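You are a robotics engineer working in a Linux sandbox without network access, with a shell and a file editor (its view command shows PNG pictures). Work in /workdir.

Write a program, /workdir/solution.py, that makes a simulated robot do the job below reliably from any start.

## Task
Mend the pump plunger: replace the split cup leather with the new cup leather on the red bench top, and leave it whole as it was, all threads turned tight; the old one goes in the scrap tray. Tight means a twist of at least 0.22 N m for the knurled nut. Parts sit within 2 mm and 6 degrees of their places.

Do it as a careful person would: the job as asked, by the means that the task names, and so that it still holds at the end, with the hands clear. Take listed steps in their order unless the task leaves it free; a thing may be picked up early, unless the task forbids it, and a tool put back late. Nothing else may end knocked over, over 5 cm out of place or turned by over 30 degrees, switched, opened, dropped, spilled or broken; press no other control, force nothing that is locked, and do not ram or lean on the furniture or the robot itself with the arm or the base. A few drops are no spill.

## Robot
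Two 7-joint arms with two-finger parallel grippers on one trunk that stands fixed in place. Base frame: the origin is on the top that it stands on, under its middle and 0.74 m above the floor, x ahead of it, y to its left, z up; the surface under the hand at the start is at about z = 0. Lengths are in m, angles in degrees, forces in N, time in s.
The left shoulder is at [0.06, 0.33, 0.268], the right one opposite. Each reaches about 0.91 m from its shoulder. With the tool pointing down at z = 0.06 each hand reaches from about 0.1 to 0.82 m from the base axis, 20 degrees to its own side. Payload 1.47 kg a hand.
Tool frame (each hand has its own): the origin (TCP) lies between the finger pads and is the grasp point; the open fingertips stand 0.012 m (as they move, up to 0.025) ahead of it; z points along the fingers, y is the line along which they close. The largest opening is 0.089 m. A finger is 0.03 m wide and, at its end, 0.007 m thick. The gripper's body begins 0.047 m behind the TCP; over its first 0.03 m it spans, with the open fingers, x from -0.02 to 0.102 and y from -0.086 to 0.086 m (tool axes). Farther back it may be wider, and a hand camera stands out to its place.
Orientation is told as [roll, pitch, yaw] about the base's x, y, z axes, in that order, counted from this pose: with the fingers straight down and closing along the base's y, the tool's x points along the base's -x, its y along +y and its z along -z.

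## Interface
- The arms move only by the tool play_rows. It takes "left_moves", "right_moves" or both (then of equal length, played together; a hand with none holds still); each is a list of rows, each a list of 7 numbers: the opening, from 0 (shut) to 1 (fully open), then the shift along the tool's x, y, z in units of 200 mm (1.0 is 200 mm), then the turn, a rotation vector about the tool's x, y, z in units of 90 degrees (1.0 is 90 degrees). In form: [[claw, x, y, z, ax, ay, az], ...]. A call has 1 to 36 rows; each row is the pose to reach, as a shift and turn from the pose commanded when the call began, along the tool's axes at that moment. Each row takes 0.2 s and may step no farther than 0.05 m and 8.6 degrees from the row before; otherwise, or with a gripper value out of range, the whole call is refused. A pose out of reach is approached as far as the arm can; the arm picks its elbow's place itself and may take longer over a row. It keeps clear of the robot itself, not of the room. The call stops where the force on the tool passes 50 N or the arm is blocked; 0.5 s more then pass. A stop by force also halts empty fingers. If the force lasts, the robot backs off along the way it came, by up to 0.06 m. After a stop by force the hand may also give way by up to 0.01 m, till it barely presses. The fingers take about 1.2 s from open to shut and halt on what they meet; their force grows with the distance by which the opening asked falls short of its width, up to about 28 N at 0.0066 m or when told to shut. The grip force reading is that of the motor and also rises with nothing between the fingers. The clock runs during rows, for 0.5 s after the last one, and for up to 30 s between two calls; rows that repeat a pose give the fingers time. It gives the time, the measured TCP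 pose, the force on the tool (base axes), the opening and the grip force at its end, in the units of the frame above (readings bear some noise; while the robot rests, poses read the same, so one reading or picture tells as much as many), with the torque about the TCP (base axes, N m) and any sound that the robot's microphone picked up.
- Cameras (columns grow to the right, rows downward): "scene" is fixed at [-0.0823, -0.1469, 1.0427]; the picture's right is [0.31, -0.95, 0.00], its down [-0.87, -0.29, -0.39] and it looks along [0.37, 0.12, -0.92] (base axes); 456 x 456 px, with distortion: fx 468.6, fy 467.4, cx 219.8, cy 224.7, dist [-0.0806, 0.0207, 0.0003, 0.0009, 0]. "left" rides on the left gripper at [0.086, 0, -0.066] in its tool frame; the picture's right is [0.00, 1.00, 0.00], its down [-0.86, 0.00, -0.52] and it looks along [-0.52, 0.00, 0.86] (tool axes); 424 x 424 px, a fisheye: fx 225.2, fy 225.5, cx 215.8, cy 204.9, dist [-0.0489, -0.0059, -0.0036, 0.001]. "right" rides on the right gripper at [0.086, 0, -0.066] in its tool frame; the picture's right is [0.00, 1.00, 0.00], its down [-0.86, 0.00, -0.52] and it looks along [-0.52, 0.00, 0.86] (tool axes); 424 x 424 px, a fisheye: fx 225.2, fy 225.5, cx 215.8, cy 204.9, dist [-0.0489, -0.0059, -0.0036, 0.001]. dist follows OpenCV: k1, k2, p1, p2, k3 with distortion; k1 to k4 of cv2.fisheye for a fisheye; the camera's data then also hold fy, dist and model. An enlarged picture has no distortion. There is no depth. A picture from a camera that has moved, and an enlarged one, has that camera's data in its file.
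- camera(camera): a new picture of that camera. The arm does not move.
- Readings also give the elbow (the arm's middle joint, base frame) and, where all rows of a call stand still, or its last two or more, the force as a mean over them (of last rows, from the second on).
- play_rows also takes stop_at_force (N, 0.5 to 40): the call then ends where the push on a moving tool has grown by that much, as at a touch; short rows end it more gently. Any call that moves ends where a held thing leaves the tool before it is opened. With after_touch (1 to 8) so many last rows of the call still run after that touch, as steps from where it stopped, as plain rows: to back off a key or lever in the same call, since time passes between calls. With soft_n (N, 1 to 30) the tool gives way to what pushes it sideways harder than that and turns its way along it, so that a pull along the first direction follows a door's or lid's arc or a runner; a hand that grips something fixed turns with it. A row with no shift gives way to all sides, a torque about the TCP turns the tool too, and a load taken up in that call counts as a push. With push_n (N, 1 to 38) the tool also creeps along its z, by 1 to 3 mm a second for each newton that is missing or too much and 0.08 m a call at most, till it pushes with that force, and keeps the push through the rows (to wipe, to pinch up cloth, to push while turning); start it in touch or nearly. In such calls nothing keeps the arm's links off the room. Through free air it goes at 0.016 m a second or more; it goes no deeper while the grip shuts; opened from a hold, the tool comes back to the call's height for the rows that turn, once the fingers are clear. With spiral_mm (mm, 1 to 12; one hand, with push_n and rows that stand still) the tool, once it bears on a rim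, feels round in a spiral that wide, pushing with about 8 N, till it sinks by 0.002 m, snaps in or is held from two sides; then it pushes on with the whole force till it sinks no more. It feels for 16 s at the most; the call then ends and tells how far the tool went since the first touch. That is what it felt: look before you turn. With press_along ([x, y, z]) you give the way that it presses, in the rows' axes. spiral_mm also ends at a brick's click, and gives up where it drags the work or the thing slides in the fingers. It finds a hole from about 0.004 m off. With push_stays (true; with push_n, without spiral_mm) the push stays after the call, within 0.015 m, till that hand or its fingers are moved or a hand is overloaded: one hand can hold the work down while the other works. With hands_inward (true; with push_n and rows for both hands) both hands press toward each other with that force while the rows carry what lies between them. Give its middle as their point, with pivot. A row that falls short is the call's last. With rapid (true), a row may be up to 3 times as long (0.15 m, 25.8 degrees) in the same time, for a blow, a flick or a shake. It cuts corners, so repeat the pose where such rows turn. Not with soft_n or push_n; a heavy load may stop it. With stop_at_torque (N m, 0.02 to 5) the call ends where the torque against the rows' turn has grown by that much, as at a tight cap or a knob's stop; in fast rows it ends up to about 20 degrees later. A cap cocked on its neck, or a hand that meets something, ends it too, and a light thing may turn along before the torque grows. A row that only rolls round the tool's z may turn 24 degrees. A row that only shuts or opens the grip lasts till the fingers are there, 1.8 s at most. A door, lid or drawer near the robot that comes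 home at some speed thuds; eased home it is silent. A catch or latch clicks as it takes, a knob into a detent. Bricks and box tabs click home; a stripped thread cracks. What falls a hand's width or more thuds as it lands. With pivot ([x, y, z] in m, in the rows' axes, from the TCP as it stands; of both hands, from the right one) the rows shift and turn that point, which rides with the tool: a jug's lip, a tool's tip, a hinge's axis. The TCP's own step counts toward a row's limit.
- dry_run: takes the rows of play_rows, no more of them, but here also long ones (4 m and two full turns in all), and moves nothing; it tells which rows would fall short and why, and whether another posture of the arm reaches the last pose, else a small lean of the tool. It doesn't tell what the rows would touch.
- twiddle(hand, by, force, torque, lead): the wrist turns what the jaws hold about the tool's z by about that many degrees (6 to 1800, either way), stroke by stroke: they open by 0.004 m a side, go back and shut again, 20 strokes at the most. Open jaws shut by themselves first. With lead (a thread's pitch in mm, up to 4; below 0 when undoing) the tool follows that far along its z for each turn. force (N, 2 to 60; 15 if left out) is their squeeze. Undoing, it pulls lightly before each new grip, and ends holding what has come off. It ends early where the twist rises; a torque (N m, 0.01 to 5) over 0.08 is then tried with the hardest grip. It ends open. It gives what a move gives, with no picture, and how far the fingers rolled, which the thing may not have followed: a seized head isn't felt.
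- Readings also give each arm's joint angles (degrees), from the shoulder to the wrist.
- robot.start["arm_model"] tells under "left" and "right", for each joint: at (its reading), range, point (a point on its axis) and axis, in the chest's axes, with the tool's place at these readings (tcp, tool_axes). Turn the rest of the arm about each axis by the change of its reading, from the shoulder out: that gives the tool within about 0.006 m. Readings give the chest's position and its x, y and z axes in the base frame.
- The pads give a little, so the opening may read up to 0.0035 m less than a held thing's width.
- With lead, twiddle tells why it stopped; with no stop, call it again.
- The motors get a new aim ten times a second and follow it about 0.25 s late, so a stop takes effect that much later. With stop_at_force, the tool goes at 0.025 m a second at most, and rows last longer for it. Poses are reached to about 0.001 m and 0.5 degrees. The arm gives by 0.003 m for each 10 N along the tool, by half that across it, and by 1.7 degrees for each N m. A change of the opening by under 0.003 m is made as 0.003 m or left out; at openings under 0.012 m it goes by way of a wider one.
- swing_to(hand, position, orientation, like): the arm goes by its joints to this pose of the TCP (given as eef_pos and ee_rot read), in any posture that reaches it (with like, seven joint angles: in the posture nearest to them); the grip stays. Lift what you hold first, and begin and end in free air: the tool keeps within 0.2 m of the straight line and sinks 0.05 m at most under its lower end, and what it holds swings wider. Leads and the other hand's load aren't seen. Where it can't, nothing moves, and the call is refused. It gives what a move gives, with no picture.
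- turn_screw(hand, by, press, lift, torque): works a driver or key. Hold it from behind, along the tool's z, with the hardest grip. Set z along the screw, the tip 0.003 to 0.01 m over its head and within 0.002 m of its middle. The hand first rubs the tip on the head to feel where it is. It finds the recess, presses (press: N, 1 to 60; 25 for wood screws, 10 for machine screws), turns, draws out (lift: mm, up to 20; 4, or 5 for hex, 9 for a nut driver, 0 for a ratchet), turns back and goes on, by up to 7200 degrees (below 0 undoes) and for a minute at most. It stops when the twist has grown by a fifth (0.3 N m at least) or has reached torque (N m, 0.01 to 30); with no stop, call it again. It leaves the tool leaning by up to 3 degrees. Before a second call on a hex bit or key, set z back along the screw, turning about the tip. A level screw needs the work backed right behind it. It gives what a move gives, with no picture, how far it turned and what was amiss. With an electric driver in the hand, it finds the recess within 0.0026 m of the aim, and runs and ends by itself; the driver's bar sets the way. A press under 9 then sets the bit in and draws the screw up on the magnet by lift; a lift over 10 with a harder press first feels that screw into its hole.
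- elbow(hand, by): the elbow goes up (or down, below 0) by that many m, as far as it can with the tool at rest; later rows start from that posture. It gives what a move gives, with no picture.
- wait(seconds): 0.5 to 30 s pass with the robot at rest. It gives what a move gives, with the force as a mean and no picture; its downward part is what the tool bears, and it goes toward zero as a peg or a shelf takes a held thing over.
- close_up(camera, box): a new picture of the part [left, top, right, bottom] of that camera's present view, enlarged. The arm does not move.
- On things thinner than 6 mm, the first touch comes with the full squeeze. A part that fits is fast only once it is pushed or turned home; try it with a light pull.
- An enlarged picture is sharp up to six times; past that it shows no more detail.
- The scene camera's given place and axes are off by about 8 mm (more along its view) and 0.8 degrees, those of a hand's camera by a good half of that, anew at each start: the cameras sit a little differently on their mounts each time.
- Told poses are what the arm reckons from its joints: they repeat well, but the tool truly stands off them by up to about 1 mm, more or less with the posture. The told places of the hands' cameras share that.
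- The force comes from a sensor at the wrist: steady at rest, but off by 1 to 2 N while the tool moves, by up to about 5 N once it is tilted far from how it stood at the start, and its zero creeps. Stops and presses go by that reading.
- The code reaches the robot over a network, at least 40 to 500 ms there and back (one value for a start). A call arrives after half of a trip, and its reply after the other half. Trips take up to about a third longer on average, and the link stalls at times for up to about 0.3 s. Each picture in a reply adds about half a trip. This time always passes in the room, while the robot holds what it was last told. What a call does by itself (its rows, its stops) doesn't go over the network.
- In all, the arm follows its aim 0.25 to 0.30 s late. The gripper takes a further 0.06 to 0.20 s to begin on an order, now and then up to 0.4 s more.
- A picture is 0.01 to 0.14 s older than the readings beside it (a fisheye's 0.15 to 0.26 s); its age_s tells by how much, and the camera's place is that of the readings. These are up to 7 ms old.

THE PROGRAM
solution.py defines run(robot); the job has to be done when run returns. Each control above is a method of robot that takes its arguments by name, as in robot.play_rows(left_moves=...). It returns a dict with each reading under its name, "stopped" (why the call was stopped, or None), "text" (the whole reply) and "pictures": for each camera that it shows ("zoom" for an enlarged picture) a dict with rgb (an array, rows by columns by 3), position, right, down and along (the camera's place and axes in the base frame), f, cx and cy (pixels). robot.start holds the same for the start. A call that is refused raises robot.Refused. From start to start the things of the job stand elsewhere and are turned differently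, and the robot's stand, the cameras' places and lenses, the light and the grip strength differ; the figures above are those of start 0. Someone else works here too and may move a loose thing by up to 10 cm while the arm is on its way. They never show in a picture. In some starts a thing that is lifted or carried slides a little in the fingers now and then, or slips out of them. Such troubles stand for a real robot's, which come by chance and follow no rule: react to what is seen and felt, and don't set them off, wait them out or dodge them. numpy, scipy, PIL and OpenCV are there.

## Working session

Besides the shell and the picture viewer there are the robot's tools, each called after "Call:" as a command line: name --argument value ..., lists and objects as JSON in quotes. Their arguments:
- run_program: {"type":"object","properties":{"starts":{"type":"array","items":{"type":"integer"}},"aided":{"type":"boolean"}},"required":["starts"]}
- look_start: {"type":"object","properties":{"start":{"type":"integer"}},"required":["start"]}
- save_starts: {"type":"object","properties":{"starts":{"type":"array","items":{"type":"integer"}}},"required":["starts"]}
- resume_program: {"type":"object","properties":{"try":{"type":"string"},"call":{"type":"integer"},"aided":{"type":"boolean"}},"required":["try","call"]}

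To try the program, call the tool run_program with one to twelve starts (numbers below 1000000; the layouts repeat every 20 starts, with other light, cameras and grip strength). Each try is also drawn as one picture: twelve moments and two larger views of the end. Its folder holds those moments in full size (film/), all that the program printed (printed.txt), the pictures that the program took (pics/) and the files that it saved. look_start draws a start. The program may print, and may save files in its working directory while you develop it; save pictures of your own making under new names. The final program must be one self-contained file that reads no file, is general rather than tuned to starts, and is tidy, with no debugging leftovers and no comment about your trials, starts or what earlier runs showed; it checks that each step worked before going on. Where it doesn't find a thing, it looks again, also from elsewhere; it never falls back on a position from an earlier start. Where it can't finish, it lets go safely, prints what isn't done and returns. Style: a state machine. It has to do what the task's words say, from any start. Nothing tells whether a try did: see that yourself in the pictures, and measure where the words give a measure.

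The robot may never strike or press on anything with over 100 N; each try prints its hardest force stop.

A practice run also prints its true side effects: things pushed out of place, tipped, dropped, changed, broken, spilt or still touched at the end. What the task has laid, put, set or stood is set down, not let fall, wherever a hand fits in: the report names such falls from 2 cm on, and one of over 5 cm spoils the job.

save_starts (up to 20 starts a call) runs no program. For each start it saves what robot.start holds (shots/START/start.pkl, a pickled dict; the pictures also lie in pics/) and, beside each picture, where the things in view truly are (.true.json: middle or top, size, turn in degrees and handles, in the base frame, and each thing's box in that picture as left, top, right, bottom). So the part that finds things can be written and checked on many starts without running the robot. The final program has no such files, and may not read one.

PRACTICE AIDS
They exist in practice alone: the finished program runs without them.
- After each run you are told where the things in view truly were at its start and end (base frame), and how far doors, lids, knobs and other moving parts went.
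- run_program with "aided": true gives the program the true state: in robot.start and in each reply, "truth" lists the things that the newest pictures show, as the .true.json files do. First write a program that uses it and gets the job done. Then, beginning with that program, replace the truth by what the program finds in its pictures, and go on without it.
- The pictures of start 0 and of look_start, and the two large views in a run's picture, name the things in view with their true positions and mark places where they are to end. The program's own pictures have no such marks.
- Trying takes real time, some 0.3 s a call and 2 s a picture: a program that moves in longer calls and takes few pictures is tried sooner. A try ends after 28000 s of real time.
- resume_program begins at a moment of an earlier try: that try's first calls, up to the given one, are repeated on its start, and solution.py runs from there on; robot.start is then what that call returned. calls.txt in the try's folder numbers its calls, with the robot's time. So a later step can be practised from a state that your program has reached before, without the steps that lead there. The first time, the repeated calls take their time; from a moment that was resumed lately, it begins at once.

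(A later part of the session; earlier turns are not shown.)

Call:
run_program --starts '[100000,100021,100042,100063,100084,100105,100126,100147,100168,100189,100210,100231]'

```text
start 100000: the program ran to its end; ended at 630 s after 362 calls; force stops 0; side effects: none; picture: runs/054_start100000/film.png
truly, at the start (base frame, m): cup leather middle [0.078, 0.111, 0.008], turned 87.0 degrees; brass spacer middle [0.22, -0.05, 0.085], turned -90.0 degrees; cup leather middle [0.22, -0.05, 0.094], turned -90.0 degrees; iron follower middle [0.22, -0.05, 0.109], turned -90.0 degrees; fibre washer middle [0.22, -0.05, 0.119], turned -90.0 degrees; knurled nut middle [0.22, -0.05, 0.129], turned -90.0 degrees; split cup leather middle [0.22, -0.05, 0.064], turned -90.0 degrees; plunger scrap top [0.23, -0.25, 0.004], turned -90.0 degrees; plunger leaflet middle [0.501, 0.054, 0.133], turned -97.0 degrees; scrap tray middle [0.23, -0.25, 0.014], turned -90.0 degrees
truly, at the end (base frame, m): cup leather middle [0.22, -0.05, 0.064], turned 98.0 degrees; brass spacer middle [0.221, -0.05, 0.085], turned -67.0 degrees; cup leather middle [0.22, -0.05, 0.094], turned -93.0 degrees; iron follower middle [0.221, -0.05, 0.109], turned -93.0 degrees; fibre washer middle [0.221, -0.05, 0.119], turned -95.0 degrees; knurled nut middle [0.22, -0.05, 0.129], turned 51.0 degrees; split cup leather middle [0.23, -0.249, 0.012], turned 93.0 degrees; plunger scrap top [0.23, -0.25, 0.004], turned -90.0 degrees; scrap tray middle [0.23, -0.25, 0.014], turned -90.0 degrees; plunger leaflet middle [0.501, 0.054, 0.133], turned -97.0 degrees
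SCRAP was hindered: a pose is out of reach
The plunger is mended.

start 100021: the program ran to its end; ended at 606 s after 319 calls; force stops 0; side effects: none; picture: runs/054_start100021/film.png
truly, at the start (base frame, m): cup leather middle [0.357, 0.334, 0.008], turned -137.0 degrees; brass spacer middle [0.332, 0.163, 0.085], turned -135.0 degrees; cup leather middle [0.332, 0.163, 0.094], turned -135.0 degrees; iron follower middle [0.332, 0.163, 0.109], turned -135.0 degrees; fibre washer middle [0.332, 0.163, 0.119], turned -135.0 degrees; knurled nut middle [0.332, 0.163, 0.129], turned -135.0 degrees; split cup leather middle [0.332, 0.163, 0.064], turned -135.0 degrees; plunger scrap top [0.198, 0.014, 0.004], turned -135.0 degrees; plunger leaflet middle [0.57, 0.08, 0.133], turned -120.0 degrees; scrap tray middle [0.198, 0.014, 0.014], turned -135.0 degrees
truly, at the end (base frame, m): cup leather middle [0.332, 0.163, 0.064], turned 169.0 degrees; brass spacer middle [0.332, 0.163, 0.085], turned -137.0 degrees; cup leather middle [0.332, 0.163, 0.094], turned -178.0 degrees; iron follower middle [0.333, 0.162, 0.109], turned -139.0 degrees; fibre washer middle [0.333, 0.162, 0.119], turned -141.0 degrees; knurled nut middle [0.332, 0.163, 0.129], turned 38.0 degrees; split cup leather middle [0.202, 0.011, 0.012], turned -149.0 degrees; plunger scrap top [0.198, 0.014, 0.004], turned -135.0 degrees; plunger leaflet middle [0.57, 0.08, 0.133], turned -120.0 degrees; scrap tray middle [0.198, 0.014, 0.014], turned -135.0 degrees
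The plunger is mended.

start 100042: the program ran to its end; ended at 584 s after 309 calls; force stops 0; side effects: none; picture: runs/054_start100042/film.png
truly, at the start (base frame, m): cup leather middle [0.271, 0.262, 0.008], turned -90.0 degrees; brass spacer middle [0.403, 0.234, 0.085], turned -135.0 degrees; cup leather middle [0.403, 0.234, 0.094], turned -135.0 degrees; iron follower middle [0.403, 0.234, 0.109], turned -135.0 degrees; fibre washer middle [0.403, 0.234, 0.119], turned -135.0 degrees; knurled nut middle [0.403, 0.234, 0.129], turned -135.0 degrees; split cup leather middle [0.403, 0.234, 0.064], turned -135.0 degrees; plunger scrap top [0.269, 0.085, 0.004], turned -135.0 degrees; plunger leaflet middle [0.575, 0.071, 0.133], turned -133.0 degrees; scrap tray middle [0.269, 0.085, 0.014], turned -135.0 degrees
truly, at the end (base frame, m): cup leather middle [0.403, 0.234, 0.064], turned -37.0 degrees; brass spacer middle [0.403, 0.234, 0.085], turned -141.0 degrees; cup leather middle [0.403, 0.234, 0.094], turned -142.0 degrees; iron follower middle [0.403, 0.233, 0.109], turned -138.0 degrees; fibre washer middle [0.403, 0.233, 0.119], turned -139.0 degrees; knurled nut middle [0.403, 0.234, 0.129], turned 14.0 degrees; split cup leather middle [0.266, 0.075, 0.012], turned -161.0 degrees; plunger scrap top [0.269, 0.085, 0.004], turned -135.0 degrees; plunger leaflet middle [0.575, 0.071, 0.133], turned -133.0 degrees; scrap tray middle [0.269, 0.085, 0.014], turned -135.0 degrees
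The plunger is mended.

start 100063: the program ran to its end; ended at 628 s after 348 calls; force stops 0; side effects: none; picture: runs/054_start100063/film.png
truly, at the start (base frame, m): cup leather middle [0.193, 0.142, 0.008], turned -172.0 degrees; brass spacer middle [0.17, 0.0, 0.085], turned -90.0 degrees; cup leather middle [0.17, 0.0, 0.094], turned -90.0 degrees; iron follower middle [0.17, 0.0, 0.109], turned -90.0 degrees; fibre washer middle [0.17, 0.0, 0.119], turned -90.0 degrees; knurled nut middle [0.17, 0.0, 0.129], turned -90.0 degrees; split cup leather middle [0.17, 0.0, 0.064], turned -90.0 degrees; plunger scrap top [0.18, -0.2, 0.004], turned -90.0 degrees; plunger leaflet middle [0.49, 0.012, 0.133], turned -105.0 degrees; scrap tray middle [0.18, -0.2, 0.014], turned -90.0 degrees
truly, at the end (base frame, m): cup leather middle [0.17, 0.0, 0.064], turned 164.0 degrees; brass spacer middle [0.17, 0.0, 0.085], turned -85.0 degrees; cup leather middle [0.17, 0.0, 0.094], turned -94.0 degrees; iron follower middle [0.17, 0.0, 0.109], turned -114.0 degrees; fibre washer middle [0.17, 0.001, 0.119], turned -79.0 degrees; knurled nut middle [0.17, 0.0, 0.129], turned 65.0 degrees; split cup leather middle [0.184, -0.204, 0.012], turned -117.0 degrees; plunger scrap top [0.18, -0.2, 0.004], turned -90.0 degrees; scrap tray middle [0.18, -0.2, 0.014], turned -90.0 degrees; plunger leaflet middle [0.49, 0.012, 0.133], turned -105.0 degrees
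The brass spacer left the fingers.
The fibre washer left the fingers.
The plunger is mended.

start 100084: the program ran to its end; ended at 648 s after 329 calls; force stops 0; side effects: none; picture: runs/054_start100084/film.png
truly, at the start (base frame, m): cup leather middle [0.298, 0.232, 0.008], turned -129.0 degrees; brass spacer middle [0.262, 0.092, 0.085], turned -135.0 degrees; cup leather middle [0.262, 0.092, 0.094], turned -135.0 degrees; iron follower middle [0.262, 0.092, 0.109], turned -135.0 degrees; fibre washer middle [0.262, 0.092, 0.119], turned -135.0 degrees; knurled nut middle [0.262, 0.092, 0.129], turned -135.0 degrees; split cup leather middle [0.262, 0.092, 0.064], turned -135.0 degrees; plunger scrap top [0.127, -0.057, 0.004], turned -135.0 degrees; plunger leaflet middle [0.53, 0.05, 0.133], turned -139.0 degrees
truly, at the end (base frame, m): cup leather middle [0.262, 0.092, 0.064], turned 141.0 degrees; brass spacer middle [0.262, 0.092, 0.085], turned -137.0 degrees; cup leather middle [0.262, 0.092, 0.094], turned -138.0 degrees; iron follower middle [0.262, 0.092, 0.109], turned -115.0 degrees; fibre washer middle [0.262, 0.092, 0.119], turned -140.0 degrees; knurled nut middle [0.262, 0.092, 0.129], turned 11.0 degrees; split cup leather middle [0.129, -0.063, 0.012], turned -131.0 degrees; plunger scrap top [0.127, -0.057, 0.004], turned -135.0 degrees; plunger leaflet middle [0.53, 0.05, 0.133], turned -139.0 degrees; scrap tray middle [0.127, -0.057, 0.014], turned -135.0 degrees
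The plunger is mended.

start 100105: the program ran to its end; ended at 573 s after 327 calls; force stops 0; side effects: none; picture: runs/054_start100105/film.png
truly, at the start (base frame, m): cup leather middle [0.377, 0.213, 0.008], turned -169.0 degrees; brass spacer middle [0.262, 0.092, 0.085], turned -135.0 degrees; cup leather middle [0.262, 0.092, 0.094], turned -135.0 degrees; iron follower middle [0.262, 0.092, 0.109], turned -135.0 degrees; fibre washer middle [0.262, 0.092, 0.119], turned -135.0 degrees; knurled nut middle [0.262, 0.092, 0.129], turned -135.0 degrees; split cup leather middle [0.262, 0.092, 0.064], turned -135.0 degrees; plunger scrap top [0.127, -0.057, 0.004], turned -135.0 degrees; plunger leaflet middle [0.566, -0.018, 0.133], turned -156.0 degrees
truly, at the end (base frame, m): cup leather middle [0.262, 0.092, 0.064], turned 171.0 degrees; brass spacer middle [0.262, 0.092, 0.085], turned -137.0 degrees; cup leather middle [0.261, 0.092, 0.094], turned -137.0 degrees; iron follower middle [0.262, 0.092, 0.109], turned 136.0 degrees; fibre washer middle [0.262, 0.092, 0.119], turned -160.0 degrees; knurled nut middle [0.262, 0.092, 0.129], turned 17.0 degrees; split cup leather middle [0.133, -0.06, 0.012], turned -135.0 degrees; plunger scrap top [0.127, -0.057, 0.004], turned -135.0 degrees; scrap tray middle [0.127, -0.057, 0.014], turned -135.0 degrees; plunger leaflet middle [0.566, -0.018, 0.133], turned -156.0 degrees
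The plunger is mended.

start 100126: the program ran to its end; ended at 582 s after 319 calls; force stops 0; side effects: none; picture: runs/054_start100126/film.png
truly, at the start (base frame, m): cup leather middle [0.221, 0.094, 0.008], turned -147.0 degrees; brass spacer middle [0.27, -0.1, 0.085], turned -90.0 degrees; cup leather middle [0.27, -0.1, 0.094], turned -90.0 degrees; iron follower middle [0.27, -0.1, 0.109], turned -90.0 degrees; fibre washer middle [0.27, -0.1, 0.119], turned -90.0 degrees; knurled nut middle [0.27, -0.1, 0.129], turned -90.0 degrees; split cup leather middle [0.27, -0.1, 0.064], turned -90.0 degrees; plunger scrap top [0.28, -0.3, 0.004], turned -90.0 degrees; plunger leaflet middle [0.522, 0.047, 0.133], turned -106.0 degrees; scrap tray middle [0.28, -0.3, 0.014], turned -90.0 degrees
truly, at the end (base frame, m): cup leather middle [0.27, -0.1, 0.064], turned -150.0 degrees; brass spacer middle [0.27, -0.1, 0.085], turned -92.0 degrees; cup leather middle [0.27, -0.1, 0.094], turned -103.0 degrees; iron follower middle [0.27, -0.1, 0.109], turned -93.0 degrees; fibre washer middle [0.27, -0.1, 0.119], turned -93.0 degrees; knurled nut middle [0.27, -0.1, 0.129], turned 56.0 degrees; split cup leather middle [0.281, -0.306, 0.012], turned -149.0 degrees; plunger scrap top [0.28, -0.3, 0.004], turned -90.0 degrees; scrap tray middle [0.28, -0.3, 0.014], turned -90.0 degrees; plunger leaflet middle [0.522, 0.047, 0.133], turned -106.0 degrees
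The plunger is mended.

start 100147: the program ran to its end; ended at 579 s after 308 calls; force stops 0; side effects: none; picture: runs/054_start100147/film.png
truly, at the start (base frame, m): cup leather middle [0.112, 0.073, 0.008], turned -53.0 degrees; brass spacer middle [0.22, 0.0, 0.085], turned -90.0 degrees; cup leather middle [0.22, 0.0, 0.094], turned -90.0 degrees; iron follower middle [0.22, 0.0, 0.109], turned -90.0 degrees; fibre washer middle [0.22, 0.0, 0.119], turned -90.0 degrees; knurled nut middle [0.22, 0.0, 0.129], turned -90.0 degrees; split cup leather middle [0.22, 0.0, 0.064], turned -90.0 degrees; plunger scrap top [0.23, -0.2, 0.004], turned -90.0 degrees; plunger leaflet middle [0.512, 0.159, 0.133], turned -90.0 degrees; scrap tray middle [0.23, -0.2, 0.014], turned -90.0 degrees
truly, at the end (base frame, m): cup leather middle [0.22, 0.0, 0.064], turned -33.0 degrees; cup leather middle [0.22, 0.0, 0.094], turned -93.0 degrees; iron follower middle [0.22, 0.0, 0.109], turned -105.0 degrees; fibre washer middle [0.22, 0.0, 0.119], turned -155.0 degrees; knurled nut middle [0.22, 0.0, 0.129], turned 53.0 degrees; split cup leather middle [0.229, -0.198, 0.012], turned -156.0 degrees; plunger scrap top [0.23, -0.2, 0.004], turned -90.0 degrees; scrap tray middle [0.23, -0.2, 0.014], turned -90.0 degrees; plunger leaflet middle [0.512, 0.159, 0.133], turned -90.0 degrees
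The plunger is mended.

start 100168: the program ran to its end; ended at 609 s after 316 calls; force stops 0; side effects: none; picture: runs/054_start100168/film.png
truly, at the start (base frame, m): cup leather middle [0.291, 0.157, 0.008], turned -163.0 degrees; brass spacer middle [0.22, 0.05, 0.085], turned -90.0 degrees; cup leather middle [0.22, 0.05, 0.094], turned -90.0 degrees; iron follower middle [0.22, 0.05, 0.109], turned -90.0 degrees; fibre washer middle [0.22, 0.05, 0.119], turned -90.0 degrees; knurled nut middle [0.22, 0.05, 0.129], turned -90.0 degrees; split cup leather middle [0.22, 0.05, 0.064], turned -90.0 degrees; plunger scrap top [0.23, -0.15, 0.004], turned -90.0 degrees; plunger leaflet middle [0.535, 0.123, 0.133], turned -92.0 degrees; scrap tray middle [0.23, -0.15, 0.014], turned -90.0 degrees
truly, at the end (base frame, m): cup leather middle [0.22, 0.05, 0.064], turned 102.0 degrees; brass spacer middle [0.22, 0.05, 0.085], turned -94.0 degrees; cup leather middle [0.22, 0.05, 0.094], turned -94.0 degrees; iron follower middle [0.22, 0.05, 0.109], turned -94.0 degrees; fibre washer middle [0.22, 0.049, 0.119], turned -96.0 degrees; knurled nut middle [0.22, 0.05, 0.129], turned 62.0 degrees; split cup leather middle [0.232, -0.147, 0.012], turned -50.0 degrees; plunger scrap top [0.23, -0.15, 0.004], turned -90.0 degrees; scrap tray middle [0.23, -0.15, 0.014], turned -90.0 degrees; plunger leaflet middle [0.535, 0.123, 0.133], turned -92.0 degrees
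The plunger is mended.

start 100189: the program ran to its end; ended at 580 s after 333 calls; force stops 0; side effects: none; picture: runs/054_start100189/film.png
truly, at the start (base frame, m): cup leather middle [0.149, 0.081, 0.008], turned -130.0 degrees; brass spacer middle [0.262, -0.092, 0.085], turned -45.0 degrees; cup leather middle [0.262, -0.092, 0.094], turned -45.0 degrees; iron follower middle [0.262, -0.092, 0.109], turned -45.0 degrees; fibre washer middle [0.262, -0.092, 0.119], turned -45.0 degrees; knurled nut middle [0.262, -0.092, 0.129], turned -45.0 degrees; split cup leather middle [0.262, -0.092, 0.064], turned -45.0 degrees; plunger scrap top [0.41, -0.226, 0.004], turned -45.0 degrees; plunger leaflet middle [0.462, 0.025, 0.133], turned -55.0 degrees; scrap tray middle [0.41, -0.226, 0.014], turned -45.0 degrees
truly, at the end (base frame, m): cup leather middle [0.262, -0.092, 0.064], turned -147.0 degrees; brass spacer middle [0.262, -0.092, 0.085], turned -50.0 degrees; cup leather middle [0.261, -0.092, 0.094], turned -48.0 degrees; iron follower middle [0.262, -0.092, 0.109], turned -49.0 degrees; fibre washer middle [0.262, -0.092, 0.119], turned -61.0 degrees; knurled nut middle [0.262, -0.092, 0.129], turned 109.0 degrees; split cup leather middle [0.407, -0.228, 0.012], turned -58.0 degrees; plunger scrap top [0.41, -0.226, 0.004], turned -45.0 degrees; plunger leaflet middle [0.462, 0.025, 0.133], turned -55.0 degrees; scrap tray middle [0.41, -0.226, 0.014], turned -45.0 degrees
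The brass spacer left the fingers.
The plunger is mended.

start 100210: the program ran to its end; ended at 646 s after 325 calls; force stops 0; side effects: none; picture: runs/054_start100210/film.png
truly, at the start (base frame, m): cup leather middle [0.215, 0.216, 0.008], turned -170.0 degrees; brass spacer middle [0.22, 0.05, 0.085], turned -90.0 degrees; cup leather middle [0.22, 0.05, 0.094], turned -90.0 degrees; iron follower middle [0.22, 0.05, 0.109], turned -90.0 degrees; fibre washer middle [0.22, 0.05, 0.119], turned -90.0 degrees; knurled nut middle [0.22, 0.05, 0.129], turned -90.0 degrees; split cup leather middle [0.22, 0.05, 0.064], turned -90.0 degrees; plunger scrap top [0.23, -0.15, 0.004], turned -90.0 degrees; plunger leaflet middle [0.5, 0.087, 0.133], turned -77.0 degrees; scrap tray middle [0.23, -0.15, 0.014], turned -90.0 degrees
truly, at the end (base frame, m): cup leather middle [0.22, 0.05, 0.064], turned 165.0 degrees; brass spacer middle [0.22, 0.049, 0.085], turned 77.0 degrees; cup leather middle [0.22, 0.049, 0.094], turned -94.0 degrees; iron follower middle [0.22, 0.049, 0.109], turned -95.0 degrees; fibre washer middle [0.22, 0.049, 0.119], turned -97.0 degrees; knurled nut middle [0.22, 0.05, 0.129], turned 90.0 degrees; split cup leather middle [0.229, -0.154, 0.012], turned -51.0 degrees; plunger scrap top [0.23, -0.15, 0.004], turned -90.0 degrees; plunger leaflet middle [0.5, 0.087, 0.133], turned -77.0 degrees; scrap tray middle [0.23, -0.15, 0.014], turned -90.0 degrees
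The plunger is mended.

start 100231: the program ran to its end; ended at 687 s after 319 calls; force stops 0; side effects: none; picture: runs/054_start100231/film.png
truly, at the start (base frame, m): cup leather middle [0.173, 0.289, 0.008], turned -62.0 degrees; brass spacer middle [0.22, 0.05, 0.085], turned -90.0 degrees; cup leather middle [0.22, 0.05, 0.094], turned -90.0 degrees; iron follower middle [0.22, 0.05, 0.109], turned -90.0 degrees; fibre washer middle [0.22, 0.05, 0.119], turned -90.0 degrees; knurled nut middle [0.22, 0.05, 0.129], turned -90.0 degrees; split cup leather middle [0.22, 0.05, 0.064], turned -90.0 degrees; plunger scrap top [0.23, -0.15, 0.004], turned -90.0 degrees; plunger leaflet middle [0.51, 0.078, 0.133], turned -104.0 degrees
truly, at the end (base frame, m): cup leather middle [0.22, 0.05, 0.064], turned 5.0 degrees; brass spacer middle [0.22, 0.05, 0.085], turned -92.0 degrees; cup leather middle [0.22, 0.05, 0.094], turned -93.0 degrees; iron follower middle [0.22, 0.051, 0.109], turned -94.0 degrees; fibre washer middle [0.22, 0.05, 0.119], turned -95.0 degrees; knurled nut middle [0.22, 0.05, 0.129], turned 57.0 degrees; split cup leather middle [0.226, -0.148, 0.012], turned -149.0 degrees; plunger scrap top [0.23, -0.15, 0.004], turned -90.0 degrees; scrap tray middle [0.23, -0.15, 0.014], turned -90.0 degrees; plunger leaflet middle [0.51, 0.078, 0.133], turned -104.0 degrees
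The plunger is mended.
```

Call:
run_program --starts '[110012,110033,110054,110075,110096,110117,110138,110159,110160,110183,110204,110226]'

```text
start 110012: the program ran to its end; ended at 563 s after 311 calls; force stops 0; side effects: none; picture: runs/055_start110012/film.png
truly, at the start (base frame, m): cup leather middle [0.24, -0.012, 0.008], turned -149.0 degrees; brass spacer middle [0.32, -0.15, 0.085], turned -90.0 degrees; cup leather middle [0.32, -0.15, 0.094], turned -90.0 degrees; iron follower middle [0.32, -0.15, 0.109], turned -90.0 degrees; fibre washer middle [0.32, -0.15, 0.119], turned -90.0 degrees; knurled nut middle [0.32, -0.15, 0.129], turned -90.0 degrees; split cup leather middle [0.32, -0.15, 0.064], turned -90.0 degrees; plunger scrap top [0.33, -0.35, 0.004], turned -90.0 degrees; scrap tray middle [0.33, -0.35, 0.014], turned -90.0 degrees; plunger leaflet middle [0.597, -0.185, 0.133], turned -73.0 degrees
truly, at the end (base frame, m): cup leather middle [0.32, -0.15, 0.064], turned 175.0 degrees; brass spacer middle [0.32, -0.15, 0.085], turned -92.0 degrees; cup leather middle [0.32, -0.15, 0.094], turned -82.0 degrees; iron follower middle [0.321, -0.15, 0.109], turned -83.0 degrees; fibre washer middle [0.321, -0.15, 0.119], turned -96.0 degrees; knurled nut middle [0.32, -0.15, 0.129], turned 58.0 degrees; split cup leather middle [0.331, -0.345, 0.012], turned -127.0 degrees; plunger scrap top [0.33, -0.35, 0.004], turned -90.0 degrees; plunger leaflet middle [0.597, -0.185, 0.133], turned -73.0 degrees; scrap tray middle [0.33, -0.35, 0.014], turned -90.0 degrees
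The plunger is mended.

start 110033: the program ran to its end; ended at 643 s after 362 calls; force stops 0; side effects: none; picture: runs/055_start110033/film.png
truly, at the start (base frame, m): cup leather middle [0.208, 0.207, 0.008], turned -94.0 degrees; brass spacer middle [0.22, 0.05, 0.085], turned -90.0 degrees; cup leather middle [0.22, 0.05, 0.094], turned -90.0 degrees; iron follower middle [0.22, 0.05, 0.109], turned -90.0 degrees; fibre washer middle [0.22, 0.05, 0.119], turned -90.0 degrees; knurled nut middle [0.22, 0.05, 0.129], turned -90.0 degrees; split cup leather middle [0.22, 0.05, 0.064], turned -90.0 degrees; plunger scrap top [0.23, -0.15, 0.004], turned -90.0 degrees; plunger leaflet middle [0.541, 0.226, 0.133], turned -80.0 degrees; scrap tray middle [0.23, -0.15, 0.014], turned -90.0 degrees
truly, at the end (base frame, m): cup leather middle [0.22, 0.05, 0.064], turned -86.0 degrees; brass spacer middle [0.22, 0.05, 0.085], turned -92.0 degrees; cup leather middle [0.22, 0.049, 0.094], turned -93.0 degrees; iron follower middle [0.22, 0.049, 0.109], turned -93.0 degrees; fibre washer middle [0.22, 0.049, 0.119], turned -94.0 degrees; knurled nut middle [0.22, 0.05, 0.129], turned 64.0 degrees; split cup leather middle [0.229, -0.151, 0.012], turned -50.0 degrees; plunger scrap top [0.23, -0.15, 0.004], turned -90.0 degrees; scrap tray middle [0.23, -0.15, 0.014], turned -90.0 degrees; plunger leaflet middle [0.541, 0.226, 0.133], turned -80.0 degrees
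FETCH was hindered: a pose is out of reach
FETCH was hindered: a pose is out of reach
FETCH was hindered: a pose is out of reach
The plunger is mended.

start 110054: the program ran to its end; ended at 607 s after 324 calls; force stops 0; side effects: none; picture: runs/055_start110054/film.png
truly, at the start (base frame, m): cup leather middle [0.252, 0.153, 0.008], turned 45.0 degrees; brass spacer middle [0.27, -0.1, 0.085], turned -90.0 degrees; cup leather middle [0.27, -0.1, 0.094], turned -90.0 degrees; iron follower middle [0.27, -0.1, 0.109], turned -90.0 degrees; fibre washer middle [0.27, -0.1, 0.119], turned -90.0 degrees; knurled nut middle [0.27, -0.1, 0.129], turned -90.0 degrees; split cup leather middle [0.27, -0.1, 0.064], turned -90.0 degrees; plunger scrap top [0.28, -0.3, 0.004], turned -90.0 degrees; plunger leaflet middle [0.545, 0.023, 0.133], turned -73.0 degrees; scrap tray middle [0.28, -0.3, 0.014], turned -90.0 degrees
truly, at the end (base frame, m): cup leather middle [0.27, -0.1, 0.064], turned 21.0 degrees; brass spacer middle [0.27, -0.1, 0.085], turned -93.0 degrees; cup leather middle [0.269, -0.1, 0.094], turned -94.0 degrees; iron follower middle [0.27, -0.099, 0.109], turned -93.0 degrees; fibre washer middle [0.27, -0.1, 0.119], turned -103.0 degrees; knurled nut middle [0.27, -0.1, 0.129], turned 64.0 degrees; split cup leather middle [0.274, -0.306, 0.012], turned -141.0 degrees; plunger scrap top [0.28, -0.3, 0.004], turned -90.0 degrees; scrap tray middle [0.28, -0.3, 0.014], turned -90.0 degrees; plunger leaflet middle [0.545, 0.023, 0.133], turned -73.0 degrees
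The plunger is mended.

start 110075: the program ran to its end; ended at 624 s after 317 calls; force stops 0; side effects: none; picture: runs/055_start110075/film.png
truly, at the start (base frame, m): cup leather middle [0.222, 0.086, 0.008], turned -128.0 degrees; brass spacer middle [0.27, -0.1, 0.085], turned -90.0 degrees; cup leather middle [0.27, -0.1, 0.094], turned -90.0 degrees; iron follower middle [0.27, -0.1, 0.109], turned -90.0 degrees; fibre washer middle [0.27, -0.1, 0.119], turned -90.0 degrees; knurled nut middle [0.27, -0.1, 0.129], turned -90.0 degrees; split cup leather middle [0.27, -0.1, 0.064], turned -90.0 degrees; plunger scrap top [0.28, -0.3, 0.004], turned -90.0 degrees; plunger leaflet middle [0.496, -0.123, 0.133], turned -99.0 degrees; scrap tray middle [0.28, -0.3, 0.014], turned -90.0 degrees
truly, at the end (base frame, m): cup leather middle [0.27, -0.1, 0.064], turned -110.0 degrees; brass spacer middle [0.27, -0.1, 0.085], turned -92.0 degrees; cup leather middle [0.27, -0.1, 0.094], turned -114.0 degrees; iron follower middle [0.27, -0.1, 0.109], turned -93.0 degrees; fibre washer middle [0.27, -0.1, 0.119], turned -94.0 degrees; knurled nut middle [0.27, -0.1, 0.129], turned 56.0 degrees; split cup leather middle [0.29, -0.3, 0.012], turned -141.0 degrees; plunger scrap top [0.28, -0.3, 0.004], turned -90.0 degrees; plunger leaflet middle [0.496, -0.123, 0.133], turned -99.0 degrees; scrap tray middle [0.28, -0.3, 0.014], turned -90.0 degrees
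The plunger is mended.

start 110096: the program ran to its end; ended at 692 s after 338 calls; force stops 0; side effects: none; picture: runs/055_start110096/film.png
truly, at the start (base frame, m): cup leather middle [0.203, 0.236, 0.008], turned -39.0 degrees; brass spacer middle [0.262, 0.092, 0.085], turned -135.0 degrees; cup leather middle [0.262, 0.092, 0.094], turned -135.0 degrees; iron follower middle [0.262, 0.092, 0.109], turned -135.0 degrees; fibre washer middle [0.262, 0.092, 0.119], turned -135.0 degrees; knurled nut middle [0.262, 0.092, 0.129], turned -135.0 degrees; split cup leather middle [0.262, 0.092, 0.064], turned -135.0 degrees; plunger scrap top [0.127, -0.057, 0.004], turned -135.0 degrees; plunger leaflet middle [0.548, 0.005, 0.133], turned -150.0 degrees
truly, at the end (base frame, m): cup leather middle [0.262, 0.092, 0.064], turned -32.0 degrees; brass spacer middle [0.261, 0.092, 0.085], turned -132.0 degrees; cup leather middle [0.261, 0.092, 0.094], turned -138.0 degrees; iron follower middle [0.262, 0.092, 0.109], turned -137.0 degrees; fibre washer middle [0.262, 0.093, 0.119], turned -139.0 degrees; knurled nut middle [0.262, 0.092, 0.129], turned 9.0 degrees; split cup leather middle [0.124, -0.06, 0.012], turned 147.0 degrees; plunger scrap top [0.127, -0.057, 0.004], turned -135.0 degrees; scrap tray middle [0.127, -0.057, 0.014], turned -135.0 degrees; plunger leaflet middle [0.548, 0.005, 0.133], turned -150.0 degrees
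The plunger is mended.

start 110117: the program ran to its end; ended at 553 s after 313 calls; force stops 0; side effects: none; picture: runs/055_start110117/film.png
truly, at the start (base frame, m): cup leather middle [0.312, -0.06, 0.008], turned -161.0 degrees; brass spacer middle [0.22, -0.05, 0.085], turned -90.0 degrees; cup leather middle [0.22, -0.05, 0.094], turned -90.0 degrees; iron follower middle [0.22, -0.05, 0.109], turned -90.0 degrees; fibre washer middle [0.22, -0.05, 0.119], turned -90.0 degrees; knurled nut middle [0.22, -0.05, 0.129], turned -90.0 degrees; split cup leather middle [0.22, -0.05, 0.064], turned -90.0 degrees; plunger scrap top [0.23, -0.25, 0.004], turned -90.0 degrees; plunger leaflet middle [0.516, 0.01, 0.133], turned -84.0 degrees; scrap tray middle [0.23, -0.25, 0.014], turned -90.0 degrees
truly, at the end (base frame, m): cup leather middle [0.22, -0.05, 0.064], turned -99.0 degrees; brass spacer middle [0.221, -0.05, 0.085], turned -92.0 degrees; cup leather middle [0.221, -0.05, 0.094], turned -92.0 degrees; iron follower middle [0.22, -0.049, 0.109], turned -94.0 degrees; fibre washer middle [0.221, -0.05, 0.119], turned -95.0 degrees; knurled nut middle [0.22, -0.05, 0.129], turned 49.0 degrees; split cup leather middle [0.226, -0.252, 0.012], turned -145.0 degrees; plunger scrap top [0.23, -0.25, 0.004], turned -90.0 degrees; scrap tray middle [0.23, -0.25, 0.014], turned -90.0 degrees; plunger leaflet middle [0.516, 0.01, 0.133], turned -84.0 degrees
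The plunger is mended.

start 110138: the program ran to its end; ended at 853 s after 449 calls; force stops 0; side effects: none; picture: runs/055_start110138/film.png
truly, at the start (base frame, m): cup leather middle [0.225, 0.262, 0.008], turned 61.0 degrees; brass spacer middle [0.22, 0.1, 0.085], turned -90.0 degrees; cup leather middle [0.22, 0.1, 0.094], turned -90.0 degrees; iron follower middle [0.22, 0.1, 0.109], turned -90.0 degrees; fibre washer middle [0.22, 0.1, 0.119], turned -90.0 degrees; knurled nut middle [0.22, 0.1, 0.129], turned -90.0 degrees; split cup leather middle [0.22, 0.1, 0.064], turned -90.0 degrees; plunger scrap top [0.23, -0.1, 0.004], turned -90.0 degrees; plunger leaflet middle [0.528, 0.278, 0.133], turned -101.0 degrees; scrap tray middle [0.23, -0.1, 0.014], turned -90.0 degrees
truly, at the end (base frame, m): cup leather middle [0.22, 0.1, 0.064], turned 26.0 degrees; brass spacer middle [0.22, 0.1, 0.085], turned -114.0 degrees; cup leather middle [0.22, 0.1, 0.094], turned -98.0 degrees; iron follower middle [0.22, 0.1, 0.109], turned -84.0 degrees; fibre washer middle [0.22, 0.099, 0.119], turned -106.0 degrees; knurled nut middle [0.22, 0.1, 0.129], turned 52.0 degrees; split cup leather middle [0.235, -0.103, 0.012], turned -53.0 degrees; plunger scrap top [0.23, -0.1, 0.004], turned -90.0 degrees; scrap tray middle [0.23, -0.1, 0.014], turned -90.0 degrees; plunger leaflet middle [0.529, 0.278, 0.133], turned -101.0 degrees
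The fibre washer left the fingers.
The brass spacer left the fingers.
The brass spacer left the fingers.
The brass spacer left the fingers.
The plunger is mended.

start 110159: the program ran to its end; ended at 630 s after 302 calls; force stops 0; side effects: none; picture: runs/055_start110159/film.png
truly, at the start (base frame, m): cup leather middle [0.471, 0.197, 0.008], turned 109.0 degrees; brass spacer middle [0.332, 0.163, 0.085], turned -135.0 degrees; cup leather middle [0.332, 0.163, 0.094], turned -135.0 degrees; iron follower middle [0.332, 0.163, 0.109], turned -135.0 degrees; fibre washer middle [0.332, 0.163, 0.119], turned -135.0 degrees; knurled nut middle [0.332, 0.163, 0.129], turned -135.0 degrees; split cup leather middle [0.332, 0.163, 0.064], turned -135.0 degrees; plunger scrap top [0.198, 0.014, 0.004], turned -135.0 degrees; plunger leaflet middle [0.58, 0.065, 0.133], turned -139.0 degrees; scrap tray middle [0.198, 0.014, 0.014], turned -135.0 degrees
truly, at the end (base frame, m): cup leather middle [0.333, 0.163, 0.064], turned 35.0 degrees; brass spacer middle [0.332, 0.163, 0.085], turned -135.0 degrees; cup leather middle [0.333, 0.163, 0.094], turned -146.0 degrees; iron follower middle [0.333, 0.162, 0.109], turned -143.0 degrees; fibre washer middle [0.333, 0.163, 0.119], turned -140.0 degrees; knurled nut middle [0.332, 0.163, 0.129], turned 5.0 degrees; split cup leather middle [0.194, 0.009, 0.012], turned -150.0 degrees; plunger scrap top [0.198, 0.014, 0.004], turned -135.0 degrees; plunger leaflet middle [0.58, 0.065, 0.133], turned -139.0 degrees; scrap tray middle [0.198, 0.014, 0.014], turned -135.0 degrees
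The plunger is mended.

start 110160: the program ran to its end; ended at 742 s after 368 calls; force stops 0; side effects: none; picture: runs/055_start110160/film.png
truly, at the start (base frame, m): cup leather middle [0.078, 0.111, 0.008], turned 87.0 degrees; brass spacer middle [0.22, -0.05, 0.085], turned -90.0 degrees; cup leather middle [0.22, -0.05, 0.094], turned -90.0 degrees; iron follower middle [0.22, -0.05, 0.109], turned -90.0 degrees; fibre washer middle [0.22, -0.05, 0.119], turned -90.0 degrees; knurled nut middle [0.22, -0.05, 0.129], turned -90.0 degrees; split cup leather middle [0.22, -0.05, 0.064], turned -90.0 degrees; plunger scrap top [0.23, -0.25, 0.004], turned -90.0 degrees; plunger leaflet middle [0.501, 0.054, 0.133], turned -97.0 degrees; scrap tray middle [0.23, -0.25, 0.014], turned -90.0 degrees
truly, at the end (base frame, m): cup leather middle [0.22, -0.05, 0.064], turned -39.0 degrees; brass spacer middle [0.22, -0.049, 0.085], turned -91.0 degrees; cup leather middle [0.22, -0.05, 0.094], turned -92.0 degrees; iron follower middle [0.22, -0.05, 0.109], turned -93.0 degrees; fibre washer middle [0.22, -0.049, 0.119], turned -95.0 degrees; knurled nut middle [0.22, -0.05, 0.129], turned 31.0 degrees; split cup leather middle [0.233, -0.249, 0.012], turned 85.0 degrees; plunger scrap top [0.23, -0.25, 0.004], turned -90.0 degrees; scrap tray middle [0.23, -0.25, 0.014], turned -90.0 degrees; plunger leaflet middle [0.501, 0.054, 0.133], turned -97.0 degrees
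SCRAP was hindered: a pose is out of reach
The knurled nut left the fingers.
The plunger is mended.

start 110183: the program ran to its end; ended at 673 s after 331 calls; force stops 0; side effects: none; picture: runs/055_start110183/film.png
truly, at the start (base frame, m): cup leather middle [0.193, 0.142, 0.008], turned -172.0 degrees; brass spacer middle [0.17, 0.0, 0.085], turned -90.0 degrees; cup leather middle [0.17, 0.0, 0.094], turned -90.0 degrees; iron follower middle [0.17, 0.0, 0.109], turned -90.0 degrees; fibre washer middle [0.17, 0.0, 0.119], turned -90.0 degrees; knurled nut middle [0.17, 0.0, 0.129], turned -90.0 degrees; split cup leather middle [0.17, 0.0, 0.064], turned -90.0 degrees; plunger scrap top [0.18, -0.2, 0.004], turned -90.0 degrees; plunger leaflet middle [0.49, 0.012, 0.133], turned -105.0 degrees; scrap tray middle [0.18, -0.2, 0.014], turned -90.0 degrees
truly, at the end (base frame, m): cup leather middle [0.17, 0.0, 0.064], turned 154.0 degrees; brass spacer middle [0.169, 0.0, 0.085], turned -93.0 degrees; cup leather middle [0.169, 0.0, 0.094], turned -93.0 degrees; iron follower middle [0.171, 0.0, 0.109], turned -108.0 degrees; fibre washer middle [0.171, 0.0, 0.119], turned -84.0 degrees; knurled nut middle [0.17, 0.0, 0.129], turned 68.0 degrees; split cup leather middle [0.184, -0.201, 0.012], turned -116.0 degrees; plunger scrap top [0.18, -0.2, 0.004], turned -90.0 degrees; scrap tray middle [0.18, -0.2, 0.014], turned -90.0 degrees; plunger leaflet middle [0.49, 0.012, 0.133], turned -105.0 degrees
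The iron follower left the fingers.
The plunger is mended.

start 110204: the program ran to its end; ended at 644 s after 325 calls; force stops 0; side effects: none; picture: runs/055_start110204/film.png
truly, at the start (base frame, m): cup leather middle [0.298, 0.232, 0.008], turned -129.0 degrees; brass spacer middle [0.262, 0.092, 0.085], turned -135.0 degrees; cup leather middle [0.262, 0.092, 0.094], turned -135.0 degrees; iron follower middle [0.262, 0.092, 0.109], turned -135.0 degrees; fibre washer middle [0.262, 0.092, 0.119], turned -135.0 degrees; knurled nut middle [0.262, 0.092, 0.129], turned -135.0 degrees; split cup leather middle [0.262, 0.092, 0.064], turned -135.0 degrees; plunger scrap top [0.127, -0.057, 0.004], turned -135.0 degrees; plunger leaflet middle [0.53, 0.05, 0.133], turned -139.0 degrees
truly, at the end (base frame, m): cup leather middle [0.262, 0.092, 0.064], turned 138.0 degrees; brass spacer middle [0.262, 0.092, 0.085], turned -137.0 degrees; cup leather middle [0.262, 0.092, 0.094], turned -138.0 degrees; iron follower middle [0.262, 0.092, 0.109], turned -119.0 degrees; fibre washer middle [0.262, 0.092, 0.119], turned -141.0 degrees; knurled nut middle [0.262, 0.092, 0.129], turned 10.0 degrees; split cup leather middle [0.121, -0.064, 0.012], turned -146.0 degrees; plunger scrap top [0.127, -0.057, 0.004], turned -135.0 degrees; plunger leaflet middle [0.53, 0.05, 0.133], turned -139.0 degrees; scrap tray middle [0.127, -0.057, 0.014], turned -135.0 degrees
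The plunger is mended.

start 110226: the program ran to its end; ended at 608 s after 348 calls; force stops 0; side effects: none; picture: runs/055_start110226/film.png
truly, at the start (base frame, m): cup leather middle [0.221, 0.094, 0.008], turned -147.0 degrees; brass spacer middle [0.27, -0.1, 0.085], turned -90.0 degrees; cup leather middle [0.27, -0.1, 0.094], turned -90.0 degrees; iron follower middle [0.27, -0.1, 0.109], turned -90.0 degrees; fibre washer middle [0.27, -0.1, 0.119], turned -90.0 degrees; knurled nut middle [0.27, -0.1, 0.129], turned -90.0 degrees; split cup leather middle [0.27, -0.1, 0.064], turned -90.0 degrees; plunger scrap top [0.28, -0.3, 0.004], turned -90.0 degrees; plunger leaflet middle [0.522, 0.047, 0.133], turned -106.0 degrees; scrap tray middle [0.28, -0.3, 0.014], turned -90.0 degrees
truly, at the end (base frame, m): cup leather middle [0.27, -0.1, 0.064], turned -150.0 degrees; brass spacer middle [0.27, -0.1, 0.085], turned -92.0 degrees; cup leather middle [0.271, -0.1, 0.094], turned -103.0 degrees; iron follower middle [0.27, -0.1, 0.109], turned -120.0 degrees; fibre washer middle [0.271, -0.1, 0.119], turned -95.0 degrees; knurled nut middle [0.27, -0.1, 0.129], turned 63.0 degrees; split cup leather middle [0.28, -0.304, 0.012], turned -140.0 degrees; plunger scrap top [0.28, -0.3, 0.004], turned -90.0 degrees; scrap tray middle [0.28, -0.3, 0.014], turned -90.0 degrees; plunger leaflet middle [0.522, 0.047, 0.133], turned -106.0 degrees
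The iron follower left the fingers.
The knurled nut left the fingers.
The plunger is mended.
```

View /workdir/runs/054_start100147/film.png

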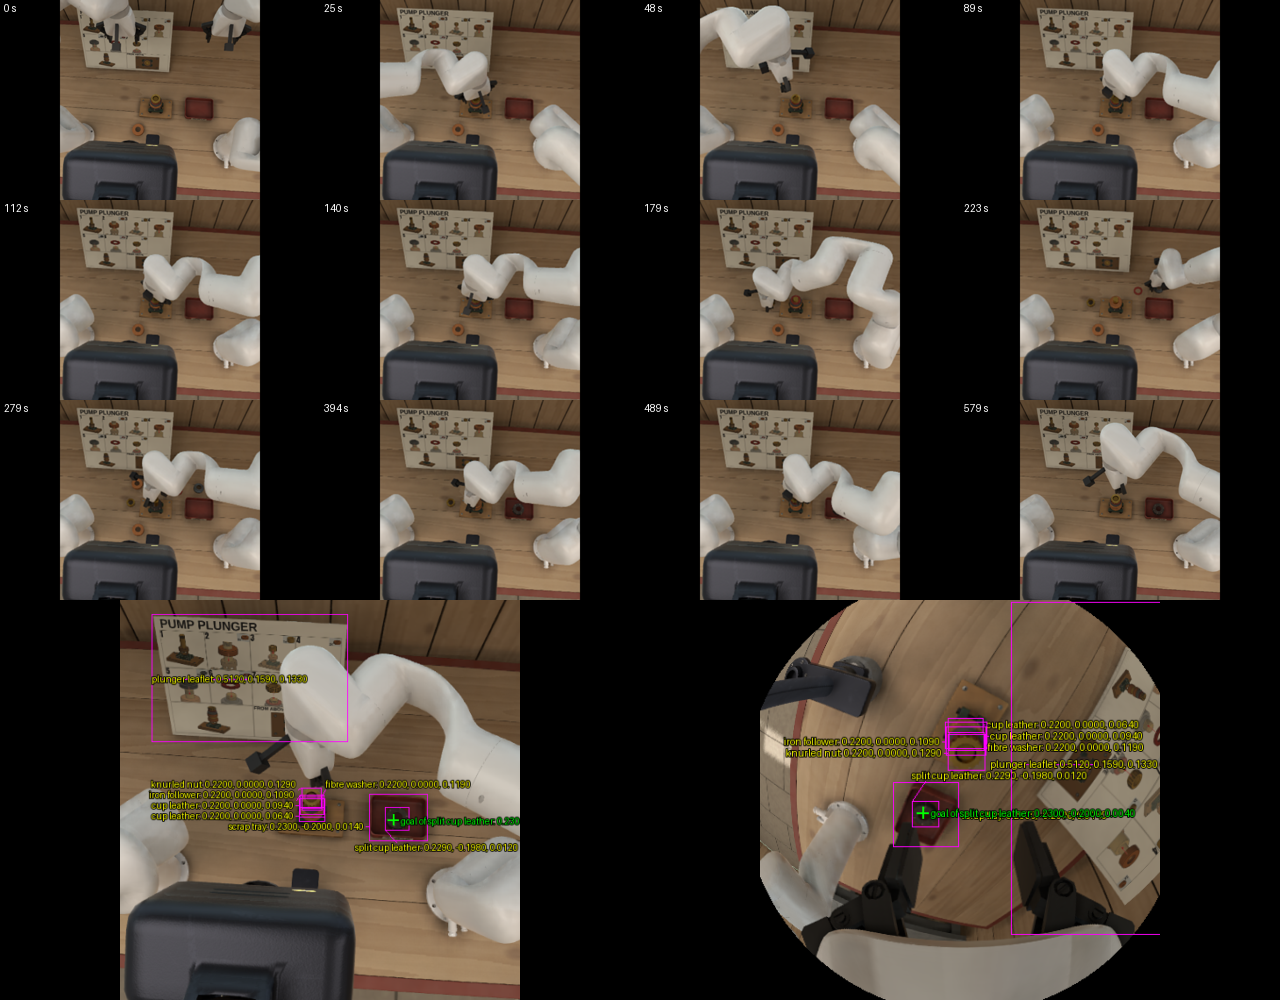

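```bash
cd /workdir; cat src/a_vision.py src/b_arm.py src/c_job.py | cmp - solution.py && echo "solution.py is the clean build"; cp solution.py tmp/final_v5.py; ls runs/055_start110012; grep -n -i -E "truth|pickle|debug|TODO|_w\(|start [0-9]" solution.py; grep -n "print(" solution.py; echo slips; grep -c "left the fingers" runs/05[45]_*/printed.txt | grep -v ":0"; echo hindered; grep -c "hindered" runs/05[45]_*/printed.txt | grep -v ":0"; grep -l "is mended" runs/05[45]_*/printed.txt | wc -l; tail -5 runs/055_start110012/calls.txt
```

```text
solution.py is the clean build
calls.txt
film
film.png
pics
printed.txt
solution.py
1062:            print("The plunger is mended.")
1065:            print(f"Stopped: {reason}. Not done: {', '.join(self.undone())}.")
1076:            print(f"The {self.part.kind.name} left the fingers.")
1080:            print(f"{state.name} was hindered: {reason}")
1731:            print("The hand could not be taken clear.")
slips
runs/054_start100063/printed.txt:2
runs/054_start100189/printed.txt:1
runs/055_start110138/printed.txt:4
runs/055_start110160/printed.txt:1
runs/055_start110183/printed.txt:1
runs/055_start110226/printed.txt:2
hindered
runs/054_start100000/printed.txt:1
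runs/055_start110033/printed.txt:3
runs/055_start110160/printed.txt:1
24
307 558.2 s play_rows
308 559.4 s play_rows
309 561.0 s play_rows
310 561.1 s close_up
311 563.0 s play_rows
```

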